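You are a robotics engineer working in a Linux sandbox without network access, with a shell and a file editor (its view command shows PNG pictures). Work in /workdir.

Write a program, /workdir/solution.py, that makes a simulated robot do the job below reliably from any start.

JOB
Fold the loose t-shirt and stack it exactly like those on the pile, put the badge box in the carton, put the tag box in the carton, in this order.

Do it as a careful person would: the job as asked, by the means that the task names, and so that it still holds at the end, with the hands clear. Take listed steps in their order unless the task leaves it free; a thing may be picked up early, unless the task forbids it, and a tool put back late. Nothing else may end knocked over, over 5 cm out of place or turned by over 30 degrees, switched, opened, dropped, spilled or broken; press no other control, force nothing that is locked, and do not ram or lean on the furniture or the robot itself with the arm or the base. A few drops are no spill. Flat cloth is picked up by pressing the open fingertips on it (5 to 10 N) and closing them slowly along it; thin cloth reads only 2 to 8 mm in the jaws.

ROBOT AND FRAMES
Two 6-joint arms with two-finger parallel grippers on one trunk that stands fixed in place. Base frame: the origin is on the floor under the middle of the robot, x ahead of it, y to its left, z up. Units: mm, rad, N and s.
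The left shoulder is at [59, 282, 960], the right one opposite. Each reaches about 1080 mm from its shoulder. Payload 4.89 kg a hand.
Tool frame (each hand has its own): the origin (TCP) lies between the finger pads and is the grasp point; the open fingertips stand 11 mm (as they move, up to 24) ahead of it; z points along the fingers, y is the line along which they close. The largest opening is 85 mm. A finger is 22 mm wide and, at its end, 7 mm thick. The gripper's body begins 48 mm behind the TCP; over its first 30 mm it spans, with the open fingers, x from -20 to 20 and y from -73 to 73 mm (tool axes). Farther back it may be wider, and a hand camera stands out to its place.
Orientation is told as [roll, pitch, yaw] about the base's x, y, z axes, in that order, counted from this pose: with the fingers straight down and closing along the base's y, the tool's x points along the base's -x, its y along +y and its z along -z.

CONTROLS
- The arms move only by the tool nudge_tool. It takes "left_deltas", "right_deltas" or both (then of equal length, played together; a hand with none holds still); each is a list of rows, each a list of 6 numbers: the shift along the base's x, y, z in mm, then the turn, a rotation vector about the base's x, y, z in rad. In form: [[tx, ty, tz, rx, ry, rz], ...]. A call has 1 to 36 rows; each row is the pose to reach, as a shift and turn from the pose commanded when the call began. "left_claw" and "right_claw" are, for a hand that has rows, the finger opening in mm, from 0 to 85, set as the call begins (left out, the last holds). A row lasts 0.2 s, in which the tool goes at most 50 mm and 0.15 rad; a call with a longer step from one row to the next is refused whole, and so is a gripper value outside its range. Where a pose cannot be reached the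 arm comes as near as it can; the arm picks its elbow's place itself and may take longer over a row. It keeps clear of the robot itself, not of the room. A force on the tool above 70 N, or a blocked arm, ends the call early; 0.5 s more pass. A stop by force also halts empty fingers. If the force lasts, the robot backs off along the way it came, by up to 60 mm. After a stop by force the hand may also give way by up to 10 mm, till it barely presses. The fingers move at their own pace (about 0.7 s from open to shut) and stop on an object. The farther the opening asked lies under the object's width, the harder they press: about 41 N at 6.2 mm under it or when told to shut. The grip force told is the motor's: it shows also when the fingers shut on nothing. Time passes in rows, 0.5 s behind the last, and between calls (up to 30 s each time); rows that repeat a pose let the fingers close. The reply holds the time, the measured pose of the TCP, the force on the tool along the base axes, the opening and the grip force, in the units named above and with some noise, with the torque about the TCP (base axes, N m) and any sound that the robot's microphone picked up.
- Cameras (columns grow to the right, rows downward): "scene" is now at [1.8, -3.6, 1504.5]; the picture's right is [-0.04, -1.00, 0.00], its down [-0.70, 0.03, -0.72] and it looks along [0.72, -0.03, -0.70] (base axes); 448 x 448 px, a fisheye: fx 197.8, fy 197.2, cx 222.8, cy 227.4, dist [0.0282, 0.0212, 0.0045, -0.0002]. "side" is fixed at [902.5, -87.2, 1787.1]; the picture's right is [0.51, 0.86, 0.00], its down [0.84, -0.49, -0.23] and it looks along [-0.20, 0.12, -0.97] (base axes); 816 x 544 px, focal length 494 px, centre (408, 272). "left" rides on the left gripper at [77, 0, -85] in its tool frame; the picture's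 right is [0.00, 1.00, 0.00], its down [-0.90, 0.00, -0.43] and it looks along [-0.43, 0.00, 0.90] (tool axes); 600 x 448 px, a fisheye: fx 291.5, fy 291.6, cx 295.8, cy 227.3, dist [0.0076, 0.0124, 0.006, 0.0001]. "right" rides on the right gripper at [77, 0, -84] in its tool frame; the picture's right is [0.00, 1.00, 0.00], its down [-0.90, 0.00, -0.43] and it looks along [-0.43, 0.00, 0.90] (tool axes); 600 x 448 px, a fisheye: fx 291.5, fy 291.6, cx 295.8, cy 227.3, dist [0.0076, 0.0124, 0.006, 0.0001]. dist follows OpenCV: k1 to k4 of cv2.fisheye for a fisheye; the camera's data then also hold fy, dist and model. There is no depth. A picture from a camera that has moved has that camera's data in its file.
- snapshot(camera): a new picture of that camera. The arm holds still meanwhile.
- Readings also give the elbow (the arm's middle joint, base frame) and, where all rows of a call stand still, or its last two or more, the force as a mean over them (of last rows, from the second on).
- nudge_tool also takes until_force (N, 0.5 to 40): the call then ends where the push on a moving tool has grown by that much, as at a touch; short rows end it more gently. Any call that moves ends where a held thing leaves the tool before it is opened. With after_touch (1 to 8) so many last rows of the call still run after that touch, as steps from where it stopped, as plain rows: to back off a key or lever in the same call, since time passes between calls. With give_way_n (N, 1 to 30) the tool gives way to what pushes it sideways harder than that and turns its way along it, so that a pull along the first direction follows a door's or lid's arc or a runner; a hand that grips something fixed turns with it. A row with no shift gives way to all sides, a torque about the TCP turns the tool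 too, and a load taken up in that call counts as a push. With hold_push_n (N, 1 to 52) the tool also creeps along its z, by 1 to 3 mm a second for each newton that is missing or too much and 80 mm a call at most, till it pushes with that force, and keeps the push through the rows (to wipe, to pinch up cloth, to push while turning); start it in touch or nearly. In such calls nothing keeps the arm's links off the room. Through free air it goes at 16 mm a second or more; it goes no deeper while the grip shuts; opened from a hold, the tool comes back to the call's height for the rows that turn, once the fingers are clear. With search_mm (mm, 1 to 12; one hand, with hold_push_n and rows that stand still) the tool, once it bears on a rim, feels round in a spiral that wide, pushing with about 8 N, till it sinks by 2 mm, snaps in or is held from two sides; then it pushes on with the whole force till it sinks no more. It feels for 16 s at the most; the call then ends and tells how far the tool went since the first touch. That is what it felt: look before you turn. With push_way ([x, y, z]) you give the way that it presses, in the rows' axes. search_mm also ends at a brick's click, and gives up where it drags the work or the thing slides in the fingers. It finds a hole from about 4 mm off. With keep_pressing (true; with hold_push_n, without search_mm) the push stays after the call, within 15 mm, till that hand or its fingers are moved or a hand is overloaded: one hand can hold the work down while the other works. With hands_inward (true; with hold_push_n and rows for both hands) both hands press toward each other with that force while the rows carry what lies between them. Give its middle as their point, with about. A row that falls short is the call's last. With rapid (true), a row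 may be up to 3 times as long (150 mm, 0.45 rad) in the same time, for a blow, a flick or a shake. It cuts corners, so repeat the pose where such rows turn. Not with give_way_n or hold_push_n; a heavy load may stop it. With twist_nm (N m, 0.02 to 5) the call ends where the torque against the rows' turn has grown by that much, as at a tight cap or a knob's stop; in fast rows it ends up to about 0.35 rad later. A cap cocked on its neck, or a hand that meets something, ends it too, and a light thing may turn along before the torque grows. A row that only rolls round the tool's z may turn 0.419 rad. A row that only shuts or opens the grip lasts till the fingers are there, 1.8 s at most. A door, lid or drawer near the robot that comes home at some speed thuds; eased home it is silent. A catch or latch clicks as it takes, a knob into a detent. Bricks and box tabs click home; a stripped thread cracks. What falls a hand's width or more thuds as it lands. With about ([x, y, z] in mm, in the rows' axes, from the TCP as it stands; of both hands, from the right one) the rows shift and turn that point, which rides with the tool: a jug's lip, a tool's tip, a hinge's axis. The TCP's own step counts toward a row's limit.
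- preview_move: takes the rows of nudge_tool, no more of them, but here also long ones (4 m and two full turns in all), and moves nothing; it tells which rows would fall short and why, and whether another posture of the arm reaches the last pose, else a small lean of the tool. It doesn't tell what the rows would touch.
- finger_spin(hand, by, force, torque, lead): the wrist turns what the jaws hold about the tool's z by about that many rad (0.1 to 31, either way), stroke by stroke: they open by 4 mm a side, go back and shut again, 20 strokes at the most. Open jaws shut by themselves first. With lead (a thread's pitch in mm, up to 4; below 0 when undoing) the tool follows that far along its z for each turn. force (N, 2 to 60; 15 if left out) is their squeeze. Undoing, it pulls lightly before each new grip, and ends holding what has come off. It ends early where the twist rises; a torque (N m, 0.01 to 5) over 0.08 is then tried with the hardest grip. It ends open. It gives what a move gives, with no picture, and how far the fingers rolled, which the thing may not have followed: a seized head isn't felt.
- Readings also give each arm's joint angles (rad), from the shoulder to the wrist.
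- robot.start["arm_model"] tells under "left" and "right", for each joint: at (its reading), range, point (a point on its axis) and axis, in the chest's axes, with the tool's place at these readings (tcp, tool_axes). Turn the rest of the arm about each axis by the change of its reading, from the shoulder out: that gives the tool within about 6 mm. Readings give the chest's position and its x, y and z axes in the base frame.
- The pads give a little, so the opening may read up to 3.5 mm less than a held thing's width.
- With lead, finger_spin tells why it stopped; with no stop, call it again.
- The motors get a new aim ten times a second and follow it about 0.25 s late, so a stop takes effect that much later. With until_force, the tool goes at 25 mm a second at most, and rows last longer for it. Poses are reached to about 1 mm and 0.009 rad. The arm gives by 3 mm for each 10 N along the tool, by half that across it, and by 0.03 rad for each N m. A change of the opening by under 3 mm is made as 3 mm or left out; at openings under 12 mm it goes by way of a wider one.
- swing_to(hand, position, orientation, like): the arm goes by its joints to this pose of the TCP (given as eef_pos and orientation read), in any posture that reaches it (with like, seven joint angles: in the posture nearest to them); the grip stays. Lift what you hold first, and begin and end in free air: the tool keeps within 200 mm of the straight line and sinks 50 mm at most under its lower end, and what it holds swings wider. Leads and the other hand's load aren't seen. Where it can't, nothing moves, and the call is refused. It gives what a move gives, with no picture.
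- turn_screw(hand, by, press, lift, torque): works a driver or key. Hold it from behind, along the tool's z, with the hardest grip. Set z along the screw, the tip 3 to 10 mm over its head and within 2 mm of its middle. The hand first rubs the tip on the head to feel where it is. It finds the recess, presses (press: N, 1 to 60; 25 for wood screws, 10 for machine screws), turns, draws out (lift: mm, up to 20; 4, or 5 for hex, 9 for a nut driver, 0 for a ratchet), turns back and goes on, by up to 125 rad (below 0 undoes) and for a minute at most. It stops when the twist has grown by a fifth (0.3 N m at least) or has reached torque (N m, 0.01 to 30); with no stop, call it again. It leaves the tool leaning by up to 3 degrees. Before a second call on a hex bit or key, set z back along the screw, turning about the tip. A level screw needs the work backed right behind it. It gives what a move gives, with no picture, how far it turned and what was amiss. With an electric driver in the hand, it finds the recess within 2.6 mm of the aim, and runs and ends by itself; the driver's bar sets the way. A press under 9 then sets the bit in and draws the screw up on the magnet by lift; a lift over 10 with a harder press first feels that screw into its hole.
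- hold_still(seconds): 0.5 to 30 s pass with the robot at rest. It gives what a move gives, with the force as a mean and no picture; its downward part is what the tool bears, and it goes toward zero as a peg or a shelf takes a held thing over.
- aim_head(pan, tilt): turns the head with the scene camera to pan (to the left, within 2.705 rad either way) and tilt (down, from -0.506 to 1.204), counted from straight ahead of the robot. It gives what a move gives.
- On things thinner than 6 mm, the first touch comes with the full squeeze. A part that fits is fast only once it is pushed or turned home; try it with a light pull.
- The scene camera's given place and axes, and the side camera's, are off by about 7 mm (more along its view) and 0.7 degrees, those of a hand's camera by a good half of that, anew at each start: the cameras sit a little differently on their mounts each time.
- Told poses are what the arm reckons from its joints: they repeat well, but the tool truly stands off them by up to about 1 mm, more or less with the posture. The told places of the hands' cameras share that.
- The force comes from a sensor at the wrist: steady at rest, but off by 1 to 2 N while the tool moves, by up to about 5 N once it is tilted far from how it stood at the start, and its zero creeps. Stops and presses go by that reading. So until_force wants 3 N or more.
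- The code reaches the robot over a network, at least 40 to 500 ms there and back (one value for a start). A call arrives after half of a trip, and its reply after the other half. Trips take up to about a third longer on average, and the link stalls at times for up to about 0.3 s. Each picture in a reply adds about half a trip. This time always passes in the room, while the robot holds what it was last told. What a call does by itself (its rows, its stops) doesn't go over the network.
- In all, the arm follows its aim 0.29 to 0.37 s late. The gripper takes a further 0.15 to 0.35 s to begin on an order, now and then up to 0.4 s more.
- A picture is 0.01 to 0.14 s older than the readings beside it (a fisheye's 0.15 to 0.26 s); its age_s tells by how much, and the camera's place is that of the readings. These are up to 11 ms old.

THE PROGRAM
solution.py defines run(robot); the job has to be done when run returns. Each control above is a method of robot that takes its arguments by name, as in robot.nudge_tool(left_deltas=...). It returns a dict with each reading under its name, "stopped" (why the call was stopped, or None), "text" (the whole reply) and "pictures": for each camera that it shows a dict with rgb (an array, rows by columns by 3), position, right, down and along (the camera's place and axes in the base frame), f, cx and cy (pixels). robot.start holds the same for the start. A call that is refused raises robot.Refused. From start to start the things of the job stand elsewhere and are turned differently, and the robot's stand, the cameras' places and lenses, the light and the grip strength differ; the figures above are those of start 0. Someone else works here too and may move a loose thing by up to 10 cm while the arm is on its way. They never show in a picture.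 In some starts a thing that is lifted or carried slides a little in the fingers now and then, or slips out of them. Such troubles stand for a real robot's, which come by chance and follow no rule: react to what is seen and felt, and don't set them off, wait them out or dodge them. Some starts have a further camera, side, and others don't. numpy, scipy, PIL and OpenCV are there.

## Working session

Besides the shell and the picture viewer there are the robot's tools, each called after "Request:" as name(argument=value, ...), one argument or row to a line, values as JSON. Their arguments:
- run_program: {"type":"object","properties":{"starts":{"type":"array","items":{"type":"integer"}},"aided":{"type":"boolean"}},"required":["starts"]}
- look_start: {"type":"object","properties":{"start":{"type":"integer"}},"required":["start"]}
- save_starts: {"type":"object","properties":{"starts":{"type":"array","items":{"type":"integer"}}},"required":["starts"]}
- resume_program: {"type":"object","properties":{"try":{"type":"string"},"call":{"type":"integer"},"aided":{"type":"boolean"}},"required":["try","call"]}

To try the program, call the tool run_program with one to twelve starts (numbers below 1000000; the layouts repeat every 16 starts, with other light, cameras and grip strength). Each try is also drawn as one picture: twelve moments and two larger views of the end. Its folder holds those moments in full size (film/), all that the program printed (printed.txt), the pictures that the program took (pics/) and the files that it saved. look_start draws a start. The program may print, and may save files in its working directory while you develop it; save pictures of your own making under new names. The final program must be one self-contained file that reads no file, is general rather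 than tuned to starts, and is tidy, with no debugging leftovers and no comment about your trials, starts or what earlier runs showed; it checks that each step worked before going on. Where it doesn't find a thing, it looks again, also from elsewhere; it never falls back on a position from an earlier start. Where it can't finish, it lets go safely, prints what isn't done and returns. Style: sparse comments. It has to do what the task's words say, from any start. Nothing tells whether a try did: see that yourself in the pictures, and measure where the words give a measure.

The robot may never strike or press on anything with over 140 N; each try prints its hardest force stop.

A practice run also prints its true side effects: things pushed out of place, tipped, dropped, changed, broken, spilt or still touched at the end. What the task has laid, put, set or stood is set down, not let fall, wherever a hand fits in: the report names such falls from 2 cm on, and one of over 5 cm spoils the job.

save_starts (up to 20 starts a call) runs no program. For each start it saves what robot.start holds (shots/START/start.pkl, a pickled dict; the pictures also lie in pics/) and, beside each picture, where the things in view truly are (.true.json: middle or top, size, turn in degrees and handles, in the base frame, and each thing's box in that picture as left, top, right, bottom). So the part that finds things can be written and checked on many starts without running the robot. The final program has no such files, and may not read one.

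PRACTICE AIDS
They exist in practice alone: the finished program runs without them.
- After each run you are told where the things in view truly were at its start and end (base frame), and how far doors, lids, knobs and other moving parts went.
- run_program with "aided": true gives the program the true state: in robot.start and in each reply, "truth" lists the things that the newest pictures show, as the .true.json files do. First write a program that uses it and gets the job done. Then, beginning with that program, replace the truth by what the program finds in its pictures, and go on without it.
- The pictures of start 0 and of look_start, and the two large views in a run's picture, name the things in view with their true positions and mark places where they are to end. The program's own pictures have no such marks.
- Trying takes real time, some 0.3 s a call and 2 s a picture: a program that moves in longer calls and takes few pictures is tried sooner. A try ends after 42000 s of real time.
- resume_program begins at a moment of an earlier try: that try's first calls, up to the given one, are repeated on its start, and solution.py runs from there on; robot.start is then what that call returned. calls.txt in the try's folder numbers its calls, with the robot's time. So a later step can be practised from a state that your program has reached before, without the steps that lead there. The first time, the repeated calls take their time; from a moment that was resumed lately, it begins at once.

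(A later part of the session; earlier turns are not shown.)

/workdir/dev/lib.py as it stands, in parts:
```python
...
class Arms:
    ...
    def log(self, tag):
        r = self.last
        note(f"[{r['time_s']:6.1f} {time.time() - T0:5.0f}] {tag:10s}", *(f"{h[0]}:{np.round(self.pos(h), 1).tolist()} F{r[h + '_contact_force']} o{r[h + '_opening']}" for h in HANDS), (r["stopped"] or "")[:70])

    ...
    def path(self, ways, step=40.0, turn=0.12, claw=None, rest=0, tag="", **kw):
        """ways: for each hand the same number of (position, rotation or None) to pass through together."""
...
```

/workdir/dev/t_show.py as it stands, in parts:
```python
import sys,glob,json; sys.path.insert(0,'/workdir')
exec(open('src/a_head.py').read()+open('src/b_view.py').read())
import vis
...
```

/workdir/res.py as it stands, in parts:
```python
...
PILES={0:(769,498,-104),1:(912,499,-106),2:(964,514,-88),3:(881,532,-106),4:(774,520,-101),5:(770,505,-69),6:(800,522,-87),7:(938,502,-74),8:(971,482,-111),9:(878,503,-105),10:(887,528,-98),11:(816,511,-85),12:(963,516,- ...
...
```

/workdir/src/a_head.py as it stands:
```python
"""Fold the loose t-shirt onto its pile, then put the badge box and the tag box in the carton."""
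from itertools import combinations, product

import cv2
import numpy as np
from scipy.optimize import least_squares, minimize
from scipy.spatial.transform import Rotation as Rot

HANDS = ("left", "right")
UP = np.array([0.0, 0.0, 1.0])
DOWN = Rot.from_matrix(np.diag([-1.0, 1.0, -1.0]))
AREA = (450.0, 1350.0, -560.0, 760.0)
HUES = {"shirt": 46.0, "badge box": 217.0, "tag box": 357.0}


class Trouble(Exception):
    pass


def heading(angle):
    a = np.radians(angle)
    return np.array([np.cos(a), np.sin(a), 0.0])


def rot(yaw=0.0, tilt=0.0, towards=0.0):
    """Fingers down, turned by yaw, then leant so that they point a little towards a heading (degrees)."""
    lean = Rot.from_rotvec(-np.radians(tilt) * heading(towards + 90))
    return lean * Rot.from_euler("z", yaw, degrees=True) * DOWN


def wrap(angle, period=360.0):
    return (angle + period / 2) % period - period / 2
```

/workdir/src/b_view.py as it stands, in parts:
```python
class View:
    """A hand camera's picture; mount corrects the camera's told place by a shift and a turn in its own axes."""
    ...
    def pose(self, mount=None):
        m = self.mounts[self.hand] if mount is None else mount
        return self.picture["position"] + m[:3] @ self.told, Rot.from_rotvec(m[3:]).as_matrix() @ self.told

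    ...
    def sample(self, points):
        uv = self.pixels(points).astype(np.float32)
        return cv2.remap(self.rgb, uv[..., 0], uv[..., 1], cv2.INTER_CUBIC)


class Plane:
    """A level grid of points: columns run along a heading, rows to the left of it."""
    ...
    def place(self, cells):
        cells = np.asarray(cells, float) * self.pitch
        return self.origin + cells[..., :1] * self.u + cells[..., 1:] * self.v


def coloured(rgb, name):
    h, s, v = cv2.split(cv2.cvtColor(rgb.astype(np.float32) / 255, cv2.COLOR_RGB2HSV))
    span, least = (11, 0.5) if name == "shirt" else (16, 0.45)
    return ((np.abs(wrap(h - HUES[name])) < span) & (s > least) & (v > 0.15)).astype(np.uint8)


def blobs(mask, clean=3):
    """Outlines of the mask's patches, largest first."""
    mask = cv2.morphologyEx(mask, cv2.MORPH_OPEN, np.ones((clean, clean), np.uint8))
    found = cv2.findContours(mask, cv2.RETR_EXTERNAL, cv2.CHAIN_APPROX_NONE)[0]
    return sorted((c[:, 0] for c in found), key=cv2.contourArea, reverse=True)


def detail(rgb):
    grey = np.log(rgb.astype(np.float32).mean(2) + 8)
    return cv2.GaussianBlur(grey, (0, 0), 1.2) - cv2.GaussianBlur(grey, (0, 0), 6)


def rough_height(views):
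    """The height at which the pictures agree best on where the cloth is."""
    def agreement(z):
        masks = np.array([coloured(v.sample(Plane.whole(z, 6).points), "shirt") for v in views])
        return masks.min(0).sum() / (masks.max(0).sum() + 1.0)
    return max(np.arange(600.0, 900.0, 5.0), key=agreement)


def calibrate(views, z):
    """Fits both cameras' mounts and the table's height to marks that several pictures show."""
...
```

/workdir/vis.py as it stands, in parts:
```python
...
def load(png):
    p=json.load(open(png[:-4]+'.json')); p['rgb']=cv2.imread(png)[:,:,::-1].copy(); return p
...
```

View /tmp/a.png

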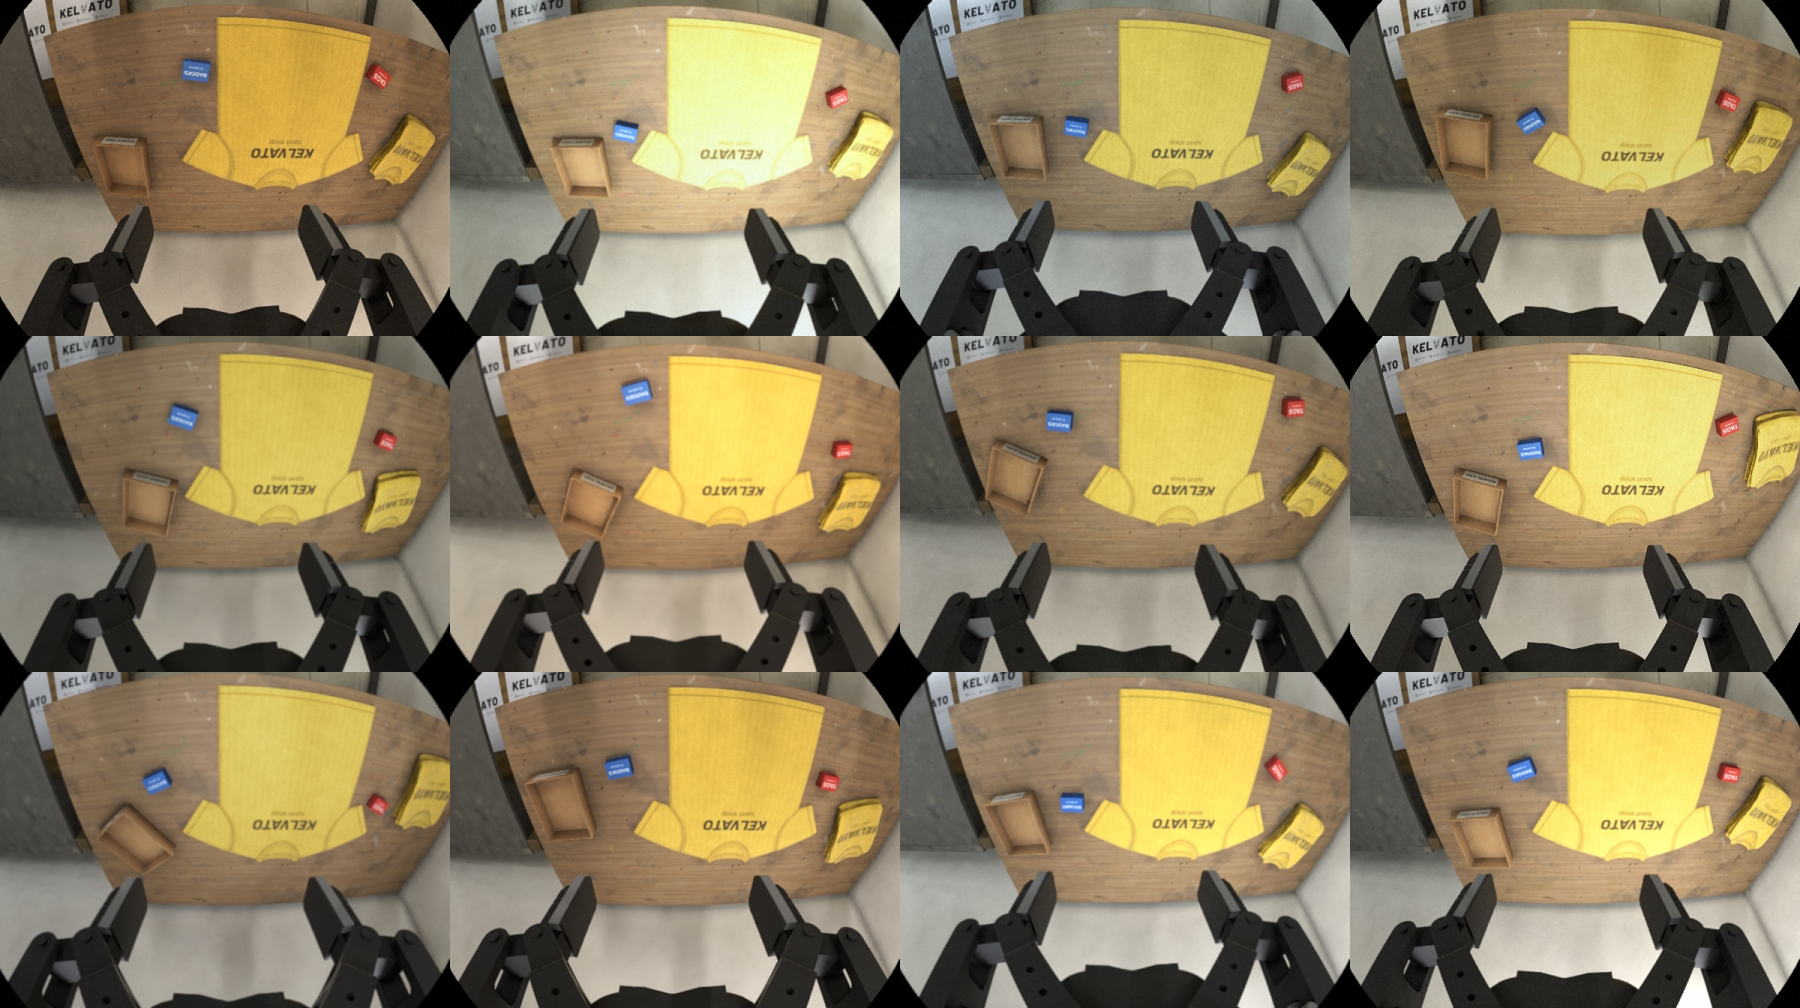

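```bash
cd /workdir; python - <<'E'
s=open('src/a_head.py').read()
s=s.replace('HUES = {"shirt": 46.0, "badge box": 217.0, "tag box": 357.0}\n','BOXES = {"badge box": "blue", "tag box": "red"}\n')
s+='''class Block:
    """An upright cuboid: the middle of its foot, the heading of its length, and length, width, height."""

    def __init__(self, foot, angle, size):
        self.foot, self.angle, self.size = np.array(foot, float), float(angle), np.array(size, float)
        self.u, self.v = heading(angle), heading(angle + 90)

    def at(self, along=0.0, across=0.0, up=0.0):
        return self.foot + along * self.u + across * self.v + up * UP

    def local(self, points):
        return (points - self.foot) @ np.array([self.u, self.v, UP]).T

    def corners(self):
        return np.array([self.at(*(self.size * k)) for k in product((-0.5, 0.5), (-0.5, 0.5), (0, 1))])

    def gap(self, points):
        beyond = np.abs(self.local(points) - self.size[2] / 2 * UP) - self.size / 2
        return np.linalg.norm(np.maximum(beyond, 0), axis=-1).min()


'''
open('src/a_head.py','w').write(s)
s=open('src/b_view.py').read()
a=s.index('def coloured'); b=s.index('def blobs')
s=s[:a]+'''def coloured(rgb, colour):
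    r, g, b = cv2.split(cv2.GaussianBlur(rgb.astype(np.float32), (0, 0), 1.0))
    if colour == "blue":
        return (np.minimum(b - r, 1.5 * (b - g)) > 22).astype(np.uint8)
    if colour == "red":
        return (np.minimum(r + b - 2 * g, r - b) > 38).astype(np.uint8)
    yellow = g - 0.4 * r - 0.6 * b
    wood = yellow[(r > b + 15) & (g > 40)]
    if wood.size < 100:
        return np.zeros(r.shape, np.uint8)
    low, high = np.percentile(wood, (20, 97))
    return (yellow > low + max(14.0, 0.45 * (high - low))).astype(np.uint8)


'''+s[b:]
s=s.replace('"shirt")','"yellow")')
s=s.replace('''def detail(rgb)''','''def filled(outline, shape):
    return cv2.fillPoly(np.zeros(shape[:2], np.uint8), [outline], 1)


def detail(rgb)''')
open('src/b_view.py','w').write(s)
E
cat > src/c_find.py <<'E'
def cloth_at(view, plane):
    """The filled patch of cloth in the middle of a plane."""
    mask = cv2.morphologyEx(coloured(view.sample(plane.points), "yellow"), cv2.MORPH_CLOSE, np.ones((7, 7), np.uint8))
    middle = (mask.shape[1] / 2, mask.shape[0] / 2)
    for outline in blobs(mask, 5):
        if cv2.pointPolygonTest(outline, middle, False) >= 0:
            return filled(outline, mask.shape)
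    return None


def square_up(view, middle, angle, reach, part):
    """Centres a frame on a piece of cloth by its two sides over a part of its length; gives it with the mask in it."""
    for _ in range(3):
        plane = Plane(middle, 2 * reach, 2 * reach, 1.0, angle)
        mask = cloth_at(view, plane)
        if mask is None:
            return None
        first, last = np.flatnonzero(mask[reach - 70:reach + 70].mean(0) > 0.1)[[0, -1]]
        columns = np.arange(*(first + np.array(part) * (last - first)).astype(int))
        left, right = mask[reach:, columns].argmin(0), mask[reach - 1::-1, columns].argmin(0)
        centre, along = (left - right - 1) / 2, columns - (first + last) / 2
        keep = np.ones(len(columns), bool)
        for _ in range(3):
            slope, offset = np.polyfit(along[keep], centre[keep], 1)
            miss = np.abs(centre - slope * along - offset)
            keep = miss <= max(1.0, np.percentile(miss, 75))
        middle, angle = plane.place([(first + last) / 2, reach + offset]), angle + np.degrees(np.arctan(slope))
    return Block(middle, angle, [last - first, np.median(left + right), 0]), mask


def find_shirt(view, z):
    """The spread shirt: its body heading from hem to collar, half its span, and how far ahead its shoulders lie."""
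    plane = Plane.whole(z, 4)
    outlines = blobs(coloured(view.sample(plane.points), "yellow"))
    if not outlines or cv2.contourArea(outlines[0]) * 16 < 80000:
        return None
    mask = filled(outlines[0], plane.points.shape)
    cells = np.argwhere(mask)[::5, ::-1]
    middle = cells.mean(0)

    def symmetry(angle):
        v = heading(angle + 90)[:2]
        c = np.rint(cells - 2 * np.outer((cells - middle) @ v, v)).astype(int)
        return mask[c[:, 1].clip(0, mask.shape[0] - 1), c[:, 0].clip(0, mask.shape[1] - 1)].mean()

    angle = max(range(-90, 90), key=symmetry)
    along, across = ((cells - middle) @ heading(angle + k)[:2] for k in (0, 90))
    if np.mean(along * across ** 2) < 0:
        angle += 180
    found = square_up(view, plane.place(middle), angle, 340, (0.05, 0.5))
    if found is None:
        return None
    body, mask = found
    both = mask[340:] & mask[339::-1]
    if 2 * both.sum() < 0.75 * mask.sum() or not 1.0 < body.size[0] / max(body.size[1], 1) < 1.8:
        return None
    shoulder = np.flatnonzero(both[int(0.3 * body.size[1])])[-1] - 340
    return body, np.flatnonzero(both.any(1))[-1], shoulder


def spot_cloth(view, z, apart_from):
    """The middle of the largest patch of cloth that lies apart from a known one."""
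    plane = Plane.whole(z, 4)
    for outline in blobs(coloured(view.sample(plane.points), "yellow")):
        middle = plane.place(cv2.minAreaRect(outline)[0])
        if 15000 < cv2.contourArea(outline) * 16 < 110000 and apart_from.gap(middle) > 60:
            return middle
    return None


def top_height(views, middle, table):
    """The height at which two pictures of a patch agree best."""
    def agreement(z):
        a, b = (detail(v.sample(Plane([*middle[:2], z], 120, 120).points)).ravel() for v in views)
        return np.corrcoef(a, b)[0, 1]
    return max(np.arange(table + 4, table + 160), key=agreement)


def find_folded(view, middle, table, top):
    """A folded shirt or a pile of them, heading to the end where the collar dents the outline."""
    plane = Plane([*middle[:2], top - 8], 460, 460)
    mask = cloth_at(view, plane)
    if mask is None:
        return None
    centre, _, turn = cv2.minAreaRect(cv2.findNonZero(mask))
    cells = np.argwhere(mask)[:, ::-1] - centre

    def dent(angle):
        along, across = cells @ heading(angle)[:2], np.abs(cells @ heading(angle + 90)[:2])
        return np.ptp(along) + 3 * (along[across < 65].max() - along[across < 20].max())

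    found = square_up(view, plane.place(centre), max(turn + np.arange(0, 360, 90), key=dent), 230, (0.12, 0.85))
    if found is None or found[1][[0, -1]].any() or found[1][:, [0, -1]].any():
        return None
    block = found[0]
    return Block([*block.foot[:2], table], block.angle, [*block.size[:2], top - table])


def box_outlines(view, colour, z):
    """Whole outlines of box-sized patches of a colour, cast on the plane at z."""
    coarse, out = Plane.whole(z, 3), []
    for outline in blobs(coloured(view.sample(coarse.points), colour))[:3]:
        plane = Plane(coarse.place(outline.mean(0)), 200, 200, 0.7)
        fine = [c for c in blobs(coloured(view.sample(plane.points), colour), 5) if cv2.contourArea(c) > 120]
        if fine:
            near = [c for c in fine if np.linalg.norm(c.mean(0) - fine[0].mean(0)) < 60]
            hull = cv2.convexHull(np.vstack(near))[:, 0]
            if 700 < cv2.contourArea(hull) * 0.49 < 14000:
                out.append(plane.place(hull))
    return out


def fit_box(sights, table, size=None):
    """Fits a cuboid on the table to its outlines in one or more views; gives it with the misfit in mm."""
    rays = np.array([heading(a) for a in range(0, 360, 10)]).T
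    reach = [(outline @ rays).max(0) for _, outline in sights]
    middle = np.mean([outline.mean(0) for _, outline in sights], 0)

    def block(p):
        return Block([p[0], p[1], table], p[2], np.abs(p[3:]) if known is None else known)

    def misfit(p):
        corners, out = block(p).corners(), []
        for (view, outline), seen in zip(sights, reach):
            eye = view.pose()[0]
            cast = eye + (corners - eye) * ((outline[0, 2] - eye[2]) / (corners[:, 2:] - eye[2]))
            out.append((cast @ rays).max(0) - seen)
        return np.concatenate(out)

    fits = []
    for known in [None] if size is None else [np.roll(size, k) for k in range(3)]:
        for angle in (0, 45, 90, 135):
            start = [*middle[:2], angle] + ([45, 35, 25] if known is None else [])
            p = least_squares(misfit, start, loss="soft_l1", max_nfev=25).x
            fits.append((block(p), np.abs(misfit(p)).mean()))
    return min(fits, key=lambda fit: fit[1])


def find_box(views, colour, table, size=None):
    """Without a known size, two views at least have to show the box."""
    sights = [(v, o) for v in views for o in box_outlines(v, colour, table + 13)]
    sights.sort(key=lambda s: np.linalg.norm(s[1].mean(0) - s[0].pose()[0]))
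    for _, outline in sights:
        same = [s for s in sights if np.linalg.norm(s[1].mean(0) - outline.mean(0)) < 30][:3]
        if size is not None or len(same) > 1:
            box, misfit = fit_box(same, table, size)
            if misfit < 2.5 and 12 < box.size.min() and box.size.max() < 110:
                return box
    return None


def rim_contrast(view, carton):
    """For each side of the carton, how much brighter its rim is than the wall inside and the ground outside."""
    t, half = np.linspace(-0.9, 0.9, 40)[:, None], carton.size[:2] / 2
    sides = [(carton.u, half[0], carton.v * half[1]), (carton.v, half[1], carton.u * half[0])]
    lines = [[carton.at(up=carton.size[2]) + sign * (far + k) * out + t * span for k in (-6.5, -1.5, 4)]
             for out, far, span in sides for sign in (1, -1)]
    grey = np.log(view.sample(np.reshape(lines, (12, 40, 3))).mean(2) + 8).reshape(4, 3, 40)
    return (np.clip(grey[:, 1] - grey[:, 0], -0.2, 0.2) + np.clip(grey[:, 1] - grey[:, 2], -0.1, 0.1)).mean(1)


def spot_carton(view, z):
    """The rectangle whose four sides are best drawn by a bright rim at height z."""
    whole = Plane.whole(z, 2)
    rgb = view.sample(whole.points)
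    grey = cv2.GaussianBlur(np.log(rgb.astype(np.float32).mean(2) + 8), (0, 0), 0.6)
    brown = (rgb[..., 0] > 1.15 * rgb[..., 2].astype(np.float32) + 4) & (coloured(rgb, "yellow") == 0)
    grey[cv2.erode(brown.astype(np.uint8), np.ones((2, 2))) == 0] = np.nan
    size, halves, best = int(np.hypot(*grey.shape)), np.arange(25, 56), (-np.inf, None)
    for angle in range(0, 90, 3):
        turn = cv2.getRotationMatrix2D((grey.shape[1] / 2, grey.shape[0] / 2), angle, 1)
        turn[:, 2] += (size - grey.shape[1]) / 2, (size - grey.shape[0]) / 2
        g, pairs = cv2.warpAffine(grey, turn, (size, size), borderValue=np.nan), []
        for axis in (1, 0):
            ridge = [np.nan_to_num(np.clip(g - np.roll(g, k, axis), -0.15, 0.15)) for k in (2, -2)]
            a, b = (cv2.blur(ridge[k] + 0.5 * ridge[1 - k], (1, 45) if axis else (45, 1)) for k in (0, 1))
            pairs.append(np.array([np.minimum(np.roll(a, -h, axis), np.roll(b, h, axis)) for h in halves]))
        score = np.minimum(pairs[0].max(0), pairs[1].max(0))
        row, col = np.unravel_index(score.argmax(), score.shape)
        if score[row, col] > best[0]:
            middle = whole.place(cv2.invertAffineTransform(turn) @ [col, row, 1])
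            best = score[row, col], (middle, angle, [4 * halves[p[:, row, col].argmax()] + 3 for p in pairs])
    return best[1]


def find_carton(views, table, known=None):
    """Spots the rim in the first view and fits it to all; a known carton keeps its size."""
    height = 45.0 if known is None else known.size[2]
    middle, angle, size = spot_carton(views[0], table + height)
    if size[0] < size[1]:
        angle, size = angle - 90, size[::-1]
    eye = views[0].pose()[0]

    def block(p):
        if known is not None:
            return Block([p[0], p[1], table], p[2], known.size)
        return Block([p[0], p[1], table], p[2], p[3:])

    def merit(p):
        return sum(rim_contrast(v, block(p)).sum() for v in views)

    def seen_at(h):
        k = (eye[2] - table - h) / (eye[2] - table - height)
        return [*(eye + k * (middle - eye))[:2], angle, k * size[0], k * size[1], h]

    start = np.array(max(map(seen_at, np.arange(20.0, 110.0, 2.0)), key=merit) if known is None else seen_at(height)[:3])
    simplex = np.vstack([start, start + 2.5 * np.eye(len(start))])
    carton = block(minimize(lambda p: -merit(p), start, method="Nelder-Mead", options={"initial_simplex": simplex, "xatol": 0.2}).x)
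    return carton if np.mean([rim_contrast(v, carton) for v in views], 0).min() > 0.05 else None


E
cat > dev/t_find.py <<'E'
import sys,glob,json,time; sys.path.insert(0,'/workdir')
exec(''.join(open(f'src/{n}.py').read() for n in ('a_head','b_view','c_find')))
import vis
from res import PILES
def truth(k):
    T={}
    for f in glob.glob(f'shots/{k%16}/**/*.true.json',recursive=True):
        for t in json.load(open(f))['things']: T.setdefault(t['name'],t)
    return T
def views(d,n):
    m={h:np.zeros(6) for h in HANDS}
    return [View(h,vis.load(sorted(glob.glob(f'{d}/pics/*_{h}.png'))[k]),m) for k in range(1,n+1) for h in HANDS]
def show(b,xy,yaw,per): return None if b is None else np.round([*(b.foot[:2]-xy[:2]),wrap(b.angle-yaw,per),*b.size],1).tolist()
if __name__=='__main__':
  for d in sorted(glob.glob(sys.argv[1])):
    k=int(d.split('start')[1]); T=truth(k); V=views(d,2 if '006' in d else 3); t=time.time()
    z=calibrate(V,rough_height(V[:2])); print(d,round(z,1))
    if 's' in sys.argv[2]:
      for v in V[:2]:
        f=find_shirt(v,z); print('  shirt',f and (show(f[0],np.array([836,98.5]),0,360),f[1:]))
    if 'p' in sys.argv[2]:
      m=np.array([*PILES[k][:2],0.])+10; top=top_height([V[0],V[2]],m,z)
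      print('  pile',top.round(),show(find_folded(V[2],m,z,top),np.array(PILES[k][:2]),PILES[k][2]+90,360))
    if 'b' in sys.argv[2]:
      for n,c in BOXES.items():
        b=find_box(V,c,z); print('  ',n,show(b,np.array(T[n]['centre']),T[n]['yaw'],90), b and show(find_box([V[3 if c=='blue' else 2]],c,z,b.size),np.array(T[n]['centre']),T[n]['yaw'],90))
    if 'c' in sys.argv[2]:
      c=T['order carton']; b=find_carton([V[3],V[1]],z); print('   carton',show(b,np.array(c['top']),c['yaw']+90,180), b and [rim_contrast(v,b).round(2) for v in (V[3],V[1])], b and show(find_carton([V[1]],z,b),np.array(c['top']),c['yaw']+90,180))
    print('   t',round(time.time()-t,1))
E
python dev/t_find.py 'runs/008*' spbc
```

```text
runs/008_start1 749.2
  shirt ([-3.1, 1.0, 0.0, 444.0, 331.0, 0.0], (np.int64(256), np.int64(200)))
  shirt ([-2.8, -0.1, -0.1, 444.0, 331.0, 0.0], (np.int64(256), np.int64(199)))
  pile 781.0 [-4.2, 2.2, 1.2, 228.0, 180.0, 32.0]
   badge box [1.1, 1.0, -0.8, 49.6, 34.7, 22.3] [1.4, 0.9, -1.3, 49.6, 34.7, 22.3]
   tag box [0.1, -1.1, -0.2, 45.5, 36.0, 23.6] [0.9, 4.8, 4.1, 36.0, 23.6, 45.5]
   carton [-0.5, 1.4, -0.2, 169.3, 129.8, 40.8] [array([0.23, 0.19, 0.3 , 0.3 ]), array([0.18, 0.22, 0.24, 0.26])] None
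   t 7.5
runs/008_start12 745.4
  shirt ([-2.6, 0.9, 0.0, 445.0, 332.0, 0.0], (np.int64(257), np.int64(201)))
  shirt ([-2.4, -2.1, -0.3, 442.0, 330.0, 0.0], (np.int64(255), np.int64(199)))
  pile 777.0 [-5.6, 5.6, 1.0, 230.0, 180.5, 32.0]
   badge box [0.8, -1.3, 0.1, 37.2, 51.3, 21.7] [0.7, -1.4, 0.3, 37.2, 51.3, 21.7]
   tag box [-0.1, 0.8, 0.6, 34.0, 49.5, 25.8] [0.4, 0.3, 1.6, 34.0, 49.5, 25.8]
   carton [-9.2, 1.5, 0.4, 185.9, 128.8, 41.7] [array([0.27, 0.1 , 0.28, 0.27]), array([0.21, 0.16, 0.21, 0.25])] None
   t 7.2
runs/008_start14 744.3
  shirt ([-5.5, 1.4, 0.0, 443.0, 331.0, 0.0], (np.int64(256), np.int64(200)))
  shirt ([-5.9, -0.1, -0.2, 442.0, 331.0, 0.0], (np.int64(254), np.int64(199)))
  pile 776.0 None
   badge box [-0.4, 0.2, -0.5, 49.8, 34.1, 27.2] [-0.5, 0.3, -1.5, 49.8, 34.1, 27.2]
   tag box [-2.0, 0.2, 1.2, 48.6, 36.1, 24.8] [-1.8, -0.9, -2.1, 48.6, 36.1, 24.8]
   carton [0.1, 2.1, 0.4, 168.1, 129.7, 42.0] [array([0.24, 0.22, 0.29, 0.25]), array([0.13, 0.13, 0.3 , 0.25])] None
   t 7.1
runs/008_start2 744.9
  shirt ([-3.1, -0.4, -0.0, 443.0, 331.0, 0.0], (np.int64(256), np.int64(199)))
  shirt ([-3.9, -1.3, -0.1, 442.0, 331.0, 0.0], (np.int64(256), np.int64(200)))
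  pile 776.0 [-5.7, -1.2, 0.1, 231.0, 181.0, 31.0]
   badge box [0.1, -1.1, -1.0, 48.3, 35.2, 25.3] [0.1, -0.9, -3.7, 48.3, 35.2, 25.3]
   tag box [1.2, -2.1, -2.1, 49.0, 36.3, 25.0] [1.2, -2.8, -2.1, 49.0, 36.3, 25.0]
   carton [-6.1, -10.4, 0.1, 168.7, 151.2, 43.2] [array([0.17, 0.22, 0.3 , 0.12]), array([ 0.08,  0.12,  0.3 , -0.  ])] None
   t 7.2
runs/008_start7 748.7
  shirt ([-2.5, 0.9, -0.0, 442.0, 329.0, 0.0], (np.int64(255), np.int64(198)))
  shirt ([-3.4, -0.4, 0.0, 444.0, 331.0, 0.0], (np.int64(256), np.int64(199)))
  pile 780.0 [-4.6, -4.3, -0.1, 229.0, 181.0, 31.0]
   badge box [0.3, -0.5, -0.4, 36.5, 49.5, 22.5] [0.4, -0.1, 0.2, 36.5, 49.5, 22.5]
   tag box [1.9, -1.4, -1.1, 48.8, 36.6, 23.0] [1.9, -1.4, -2.4, 48.8, 36.6, 23.0]
   carton [0.3, -0.7, -0.0, 169.4, 130.2, 40.2] [array([0.29, 0.3 , 0.3 , 0.29]), array([0.25, 0.17, 0.21, 0.23])] None
   t 7.3
runs/008_start8 745.8
  shirt ([-3.4, 1.8, 0.0, 445.0, 332.0, 0.0], (np.int64(257), np.int64(200)))
  shirt ([-3.3, 1.0, -0.1, 442.0, 329.0, 0.0], (np.int64(255), np.int64(199)))
  pile 777.0 [-5.4, 5.6, 0.9, 232.0, 181.0, 31.0]
   badge box [-0.9, 1.8, -0.1, 36.1, 50.7, 22.6] [-1.1, 1.8, 0.1, 36.1, 50.7, 22.6]
   tag box [-0.8, -0.2, -0.0, 47.7, 36.2, 25.0] [-0.7, -0.5, -1.7, 47.7, 36.2, 25.0]
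   carton [-2.6, 3.5, -0.4, 168.1, 129.0, 43.1] [array([0.27, 0.23, 0.3 , 0.29]), array([0.2 , 0.11, 0.17, 0.18])] None
   t 7.5
```

```bash
cd /workdir; python - <<'E'
s=open('src/a_head.py').read()
s=s.replace('BOXES = {"badge box": "blue", "tag box": "red"}\n','BOXES = {"badge box": "blue", "tag box": "red"}\nBOX_SIZE = (52.0, 38.0, 26.0)\nCARTON_SIZE = (170.0, 130.0, 45.0)\nCARTON_WALL = 4.0\n')
open('src/a_head.py','w').write(s)
s=open('src/c_find.py').read()
a=s.index('def fit_box')
s=s[:a]+'''def fit_box(view, outline, floor):
    """Fits the box, standing on any of its faces, to an outline; gives it with the misfit in mm."""
    rays = np.array([heading(a) for a in range(0, 360, 10)]).T
    seen, eye, fits = (outline @ rays).max(0), view.pose()[0], []
    for k, angle in product(range(3), (0, 45, 90, 135)):
        def block(p):
            return Block([p[0], p[1], floor], p[2], np.roll(BOX_SIZE, k))

        def misfit(p):
            corners = block(p).corners()
            cast = eye + (corners - eye) * ((outline[0, 2] - eye[2]) / (corners[:, 2:] - eye[2]))
            return (cast @ rays).max(0) - p[3] - seen

        p = least_squares(lambda q: np.append(misfit(q), q[3] - 1), [*outline.mean(0)[:2], angle, 1], loss="soft_l1").x
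        fits.append((block(p), np.abs(misfit(p)).mean() + 0.3 * abs(p[3] - 1) + 0.3 * (k > 0)))
    return min(fits, key=lambda fit: fit[1])


def find_box(view, colour, floor):
    fits = [fit_box(view, outline, floor) for outline in box_outlines(view, colour, floor + 13)]
    return min((fit for fit in fits if fit[1] < 2.5), key=lambda fit: fit[1], default=(None,))[0]


def cardboard(rgb):
    """The brightness of what is brown; other places are left out."""
    r, g, b = cv2.split(rgb.astype(np.float32))
    brown = (r > 1.1 * b + 4) & (r + b - 2 * g < 32) & (g - 0.4 * r - 0.6 * b < 36)
    return np.where(brown, np.log((r + g + b) / 3 + 8), np.float32("nan"))


def rim(on, inside, outside):
    return np.nan_to_num(np.clip(on - inside, -0.2, 0.2)) + np.nan_to_num(np.clip(on - outside, -0.1, 0.1))


def rim_contrast(view, carton):
    """For each side of the carton, how much brighter its rim is than the wall inside and the ground outside."""
    t, half = np.linspace(-0.9, 0.9, 40)[:, None], carton.size[:2] / 2
    sides = [(carton.u, half[0], carton.v * half[1]), (carton.v, half[1], carton.u * half[0])]
    lines = [[carton.at(up=carton.size[2]) + sign * (far + k) * out + t * span for k in (-1.5, -6.5, 4)]
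             for out, far, span in sides for sign in (1, -1)]
    grey = cardboard(view.sample(np.reshape(lines, (12, 40, 3)))).reshape(4, 3, 40)
    return rim(grey[:, 0], grey[:, 1], grey[:, 2]).mean(1)


def find_carton(view, table):
    """Searches for the carton by the bright rectangle of its rim."""
    whole = Plane.whole(table + CARTON_SIZE[2], 2)
    grey = cardboard(cv2.GaussianBlur(view.sample(whole.points), (0, 0), 0.6))
    size, guesses = int(np.hypot(*grey.shape)), []
    halves = np.rint((np.array(CARTON_SIZE[:2]) - 3) / 4).astype(int)
    for angle in range(0, 180, 3):
        turn = cv2.getRotationMatrix2D((grey.shape[1] / 2, grey.shape[0] / 2), angle, 1)
        turn[:, 2] += (size - grey.shape[1]) / 2, (size - grey.shape[0]) / 2
        g, score = cv2.warpAffine(grey, turn, (size, size), borderValue=np.nan), 0
        for (axis, half, window), sign in product(((1, halves[0], (1, 55)), (0, halves[1], (73, 1))), (1, -1)):
            side = cv2.blur(rim(g, np.roll(g, 3 * sign, axis), np.roll(g, -3 * sign, axis)), window)
            score = score + np.roll(np.minimum(side, 0.15), -sign * half, axis)
        row, col = np.unravel_index(score.argmax(), score.shape)
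        guesses.append((score[row, col], *whole.place(cv2.invertAffineTransform(turn) @ [col, row, 1])[:2], angle))

    def block(p):
        return Block([p[0], p[1], table], wrap(p[2], 180), CARTON_SIZE)

    fits = [minimize(lambda p: -rim_contrast(view, block(p)).sum(), start, method="Nelder-Mead",
                     options={"initial_simplex": np.vstack([start, start + 2 * np.eye(3)]), "xatol": 0.2})
            for start in np.array(sorted(guesses)[-4:])[:, 1:]]
    carton = block(min(fits, key=lambda fit: fit.fun).x)
    contrast = np.sort(rim_contrast(view, carton))
    return carton if contrast.sum() > 0.45 and contrast[1] > 0.06 else None


'''
open('src/c_find.py','w').write(s)
s=open('dev/t_find.py').read()
a=s.index("    if 'b' in"); 
s=s[:a]+'''    if 'b' in sys.argv[2]:
      for n,c in BOXES.items():
        print('  ',n,*[(lambda b:b and (show(b,np.array(T[n]['centre']),T[n]['yaw'],180)[:3],b.size[2].item()))(find_box(v,c,z)) for v in V])
    if 'c' in sys.argv[2]:
      c=T['order carton']
      print('   carton',*[(lambda b:b and (show(b,np.array(c['top']),c['yaw']+90,180)[:3],rim_contrast(v,b).sum().round(2).item()))(find_carton(v,z)) for v in V])
    print('   t',round(time.time()-t,1))
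'''
open('dev/t_find.py','w').write(s)
E
python dev/t_find.py 'runs/008*' bc & python dev/t_find.py 'runs/006*' bc > /tmp/o.txt; wait; cat /tmp/o.txt
```

```text
runs/008_start1 749.2
   badge box ([1.0, 0.0, -4.1], 26.0) ([0.5, 1.2, 1.3], 26.0) None ([1.6, -0.2, -1.9], 26.0) None ([1.3, 0.7, 1.1], 26.0)
   tag box ([0.3, -0.0, 2.5], 26.0) ([0.6, -0.9, -2.1], 26.0) ([1.7, 7.2, -85.4], 52.0) None ([0.3, -0.9, 3.4], 26.0) ([1.4, -2.5, -2.8], 26.0)
   carton None ([-3.7, 4.1, -0.2], 0.800000011920929) None ([-3.2, 2.2, -0.1], 0.8500000238418579) None None
   t 9.4
runs/008_start12 745.4
   badge box ([0.8, 0.3, -0.8], 26.0) ([-0.0, -0.6, 0.1], 26.0) None ([-0.0, -2.2, 0.6], 26.0) ([1.2, -0.7, -2.0], 26.0) ([0.0, -1.4, -0.1], 26.0)
   tag box ([-0.1, 0.9, 0.1], 26.0) ([3.0, -3.5, 1.1], 26.0) ([0.5, 0.5, 1.2], 26.0) None ([-0.7, 1.0, 0.1], 26.0) None
   carton None ([-3.2, 3.1, 0.5], 0.7400000095367432) None ([-3.0, 0.7, -0.1], 1.0) None ([-2.7, 1.3, -1.0], 0.5)
   t 9.4
runs/008_start14 744.3
   badge box ([-1.8, 1.9, -0.8], 26.0) ([0.3, 0.2, 0.2], 26.0) None ([-0.5, 0.5, -1.3], 26.0) ([-1.2, 0.8, -2.3], 26.0) ([-0.8, 0.0, -0.4], 26.0)
   tag box ([-2.4, 0.5, 1.7], 26.0) ([-1.6, -0.3, 3.0], 26.0) ([-1.7, -0.6, -3.0], 26.0) None ([-1.9, 0.4, 1.7], 26.0) ([-1.3, -5.7, -3.9], 26.0)
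   carton ([-3.3, 6.4, 0.5], 0.6399999856948853) ([-10.0, 6.9, 0.3], 0.6899999976158142) None ([-1.7, 2.0, 0.5], 0.8799999952316284) ([-1.2, 6.2, 0.5], 0.6700000166893005) ([-0.5, 3.0, 0.4], 0.7900000214576721)
   t 8.9
runs/008_start2 744.9
   badge box ([1.8, -1.3, 1.2], 26.0) ([0.4, -1.0, -1.0], 26.0) None ([0.2, -1.2, -4.0], 26.0) None ([-0.2, -1.0, -0.2], 26.0)
   tag box ([1.0, -1.8, -2.2], 26.0) ([0.5, -2.6, 1.7], 26.0) ([1.3, -2.6, -2.8], 26.0) None ([1.2, -2.0, -1.9], 26.0) ([1.4, -4.9, 2.4], 26.0)
   carton ([-1.8, 4.4, 0.3], 0.7099999785423279) ([-10.7, 5.2, -0.3], 0.6899999976158142) None ([-1.9, -1.0, 0.1], 1.0) None ([-2.1, -0.5, -0.1], 0.6499999761581421)
   t 9.1
runs/008_start7 748.7
   badge box ([0.3, 3.1, -2.2], 26.0) ([-0.4, 0.0, -1.3], 26.0) None ([0.3, -0.9, 0.3], 26.0) ([0.8, 3.7, 4.8], 26.0) ([0.6, -0.8, -0.7], 26.0)
   tag box ([1.5, -1.7, -0.5], 26.0) ([-0.5, -1.4, 0.5], 26.0) ([1.7, -0.6, -3.0], 26.0) None ([1.5, -1.1, -0.2], 26.0) ([1.1, -2.3, -1.5], 26.0)
   carton ([-5.1, 7.8, 1.8], 0.6000000238418579) ([-2.6, 2.7, -0.2], 0.75) None ([-1.1, 0.1, 0.1], 1.159999966621399) None None
   t 8.9
runs/008_start8 745.8
   badge box ([-0.2, 1.3, -1.1], 26.0) ([-0.9, 2.4, -0.2], 26.0) None ([-1.8, 1.2, 0.2], 26.0) ([0.5, 3.8, -1.5], 26.0) ([-1.9, 1.5, -0.5], 26.0)
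   tag box ([-0.9, 0.6, 1.4], 26.0) ([0.2, -0.7, -1.5], 26.0) ([-0.7, -0.1, -2.0], 26.0) None ([-0.8, -0.4, 0.3], 26.0) ([0.8, -3.7, -1.3], 26.0)
   carton ([-1.6, 5.9, 0.1], 0.6700000166893005) ([-4.6, 5.0, -0.0], 0.6100000143051147) None ([-5.4, 3.4, -0.3], 1.0099999904632568) None None
   t 8.7
runs/006_start1 749.0
   badge box ([-1.5, -1.0, -4.2], 26.0) ([-1.4, -0.4, -0.8], 26.0) None ([-0.7, -1.0, -1.8], 26.0)
   tag box ([-2.4, -1.1, 2.5], 26.0) ([-2.1, -2.4, -2.0], 26.0) ([-0.8, 5.9, -85.2], 52.0) None
   carton None ([-4.5, 2.0, 0.1], 0.8199999928474426) None ([-4.1, 1.1, 0.0], 0.8999999761581421)
   t 6.1
runs/006_start10 747.7
   badge box ([-0.7, -1.3, 0.5], 26.0) ([-4.2, -0.7, -90.0], 38.0) None ([-0.9, -1.9, 1.9], 26.0)
   tag box ([-0.0, -2.2, 0.3], 26.0) ([-0.4, -4.1, 1.1], 26.0) ([0.3, -1.8, 1.9], 26.0) None
   carton None ([-2.0, 0.3, 0.6], 0.6600000262260437) None ([-1.9, -0.3, 0.1], 1.0)
   t 5.7
runs/006_start12 745.5
   badge box ([1.1, -0.5, -0.7], 26.0) ([0.2, -1.0, 0.1], 26.0) None ([0.1, -2.9, 0.5], 26.0)
   tag box ([1.6, -0.3, 0.0], 26.0) ([2.8, -3.3, 1.0], 26.0) ([1.7, -1.4, 1.4], 26.0) None
   carton ([-4.0, 5.7, 3.6], 0.46000000834465027) ([-2.5, 2.9, 0.4], 0.7200000286102295) None ([-2.7, 0.0, 0.1], 0.9900000095367432)
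   t 6.0
runs/006_start13 748.6
   badge box ([2.7, 0.7, 0.9], 26.0) ([1.9, 0.0, -2.9], 26.0) None ([1.6, -0.6, 0.2], 26.0)
   tag box ([4.1, 0.6, 1.5], 26.0) ([4.1, -1.2, 2.5], 26.0) ([4.4, -0.2, -2.9], 26.0) None
   carton ([2.4, 4.7, 0.6], 0.5899999737739563) ([0.9, 3.1, 0.2], 0.9399999976158142) None ([0.9, 1.3, 0.0], 1.059999942779541)
   t 6.1
runs/006_start14 747.6
   badge box ([-2.0, 2.6, -1.2], 26.0) ([-0.2, 1.1, -0.1], 26.0) None ([-0.6, 0.5, -1.5], 26.0)
   tag box ([-1.3, 2.2, 1.7], 26.0) ([-1.4, 0.1, 2.9], 26.0) ([-0.8, 0.3, -3.2], 26.0) None
   carton ([-3.7, 6.9, 0.3], 0.6200000047683716) ([-2.0, 4.6, -0.0], 0.75) None ([-2.1, 2.2, 0.3], 0.9200000166893005)
   t 5.9
runs/006_start2 744.0
   badge box ([-0.7, 11.0, -88.3], 52.0) ([1.1, -0.3, -1.1], 26.0) None ([0.5, -0.7, -4.0], 26.0)
   tag box ([0.7, -0.6, 0.2], 26.0) ([0.6, -1.6, 1.9], 26.0) ([1.0, -1.4, -2.6], 26.0) None
   carton ([-1.3, 4.8, 0.2], 0.7200000286102295) ([-1.1, 1.5, -0.0], 0.7799999713897705) None ([-1.8, 0.1, 0.0], 0.9399999976158142)
   t 5.6
runs/006_start3 750.2
   badge box ([-2.8, 5.3, -2.4], 26.0) ([-2.5, 1.7, 1.3], 26.0) None ([-2.0, 1.3, -1.4], 26.0)
   tag box ([-1.8, 0.7, 0.4], 26.0) ([-2.1, 0.0, 1.5], 26.0) ([-1.1, 0.2, -0.2], 26.0) None
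   carton None ([-11.9, 10.1, 0.7], 0.7099999785423279) None ([-2.9, 3.4, 0.5], 0.9800000190734863)
   t 5.8
runs/006_start5 749.2
   badge box ([-0.6, 1.0, -2.0], 26.0) ([0.5, 0.3, -0.4], 26.0) None ([1.1, -0.8, 0.2], 26.0)
   tag box ([0.2, 1.0, -1.4], 26.0) ([0.4, -1.9, 1.4], 26.0) ([1.0, 0.8, 2.6], 26.0) None
   carton ([-2.6, 4.9, 0.9], 0.6600000262260437) ([-1.4, 3.4, 0.3], 0.949999988079071) None ([-0.8, 0.5, 0.5], 0.9700000286102295)
   t 5.7
runs/006_start6 752.1
   badge box ([-5.9, 1.0, -3.2], 26.0) ([-7.0, -0.9, -3.3], 26.0) None ([-7.4, -1.2, 1.1], 26.0)
   tag box ([-8.6, -3.8, 2.7], 26.0) ([-10.3, -3.5, 3.6], 26.0) ([-4.6, -0.8, 0.9], 26.0) None
   carton ([-10.7, 5.7, 0.7], 0.6399999856948853) ([-11.4, 0.6, 0.7], 0.7200000286102295) None ([-9.9, -0.0, 0.6], 0.8999999761581421)
   t 5.7
runs/006_start7 753.8
   badge box ([-2.3, 5.2, -2.2], 26.0) ([-3.8, -2.5, -0.8], 26.0) None ([-3.4, -3.3, 0.6], 26.0)
   tag box ([-0.7, -7.2, -0.8], 26.0) ([-7.0, -4.4, 3.3], 26.0) ([1.2, -0.5, -2.9], 26.0) None
   carton ([-9.6, 18.1, 2.9], 0.5600000023841858) ([-4.8, 0.0, 0.2], 0.7900000214576721) None ([-3.7, -2.1, 0.4], 1.1799999475479126)
   t 5.2
runs/006_start8 745.3
   badge box ([-3.8, 4.3, -1.0], 26.0) ([-4.0, 3.8, 0.0], 26.0) None ([-3.9, 2.5, 0.4], 26.0)
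   tag box ([-2.2, 2.7, 1.4], 26.0) ([-2.3, 1.7, -1.6], 26.0) ([-2.9, 0.5, -2.5], 26.0) None
   carton ([-6.5, 11.3, -0.4], 0.5299999713897705) ([-8.3, 6.4, -0.1], 0.6000000238418579) None ([-6.4, 4.2, -0.5], 1.0399999618530273)
   t 5.1
runs/006_start9 742.1
   badge box ([-0.3, 0.8, -1.0], 26.0) ([-0.6, -0.8, -1.8], 26.0) None ([-1.1, -0.6, 0.6], 26.0)
   tag box ([-0.6, -0.2, 0.5], 26.0) ([-0.4, -1.4, 1.7], 26.0) ([-1.1, 5.4, 87.5], 52.0) None
   carton ([-2.4, 6.9, 0.5], 0.5799999833106995) ([-2.2, 2.4, 0.4], 0.699999988079071) None ([-2.1, 1.4, 0.3], 1.0399999618530273)
   t 5.1
```

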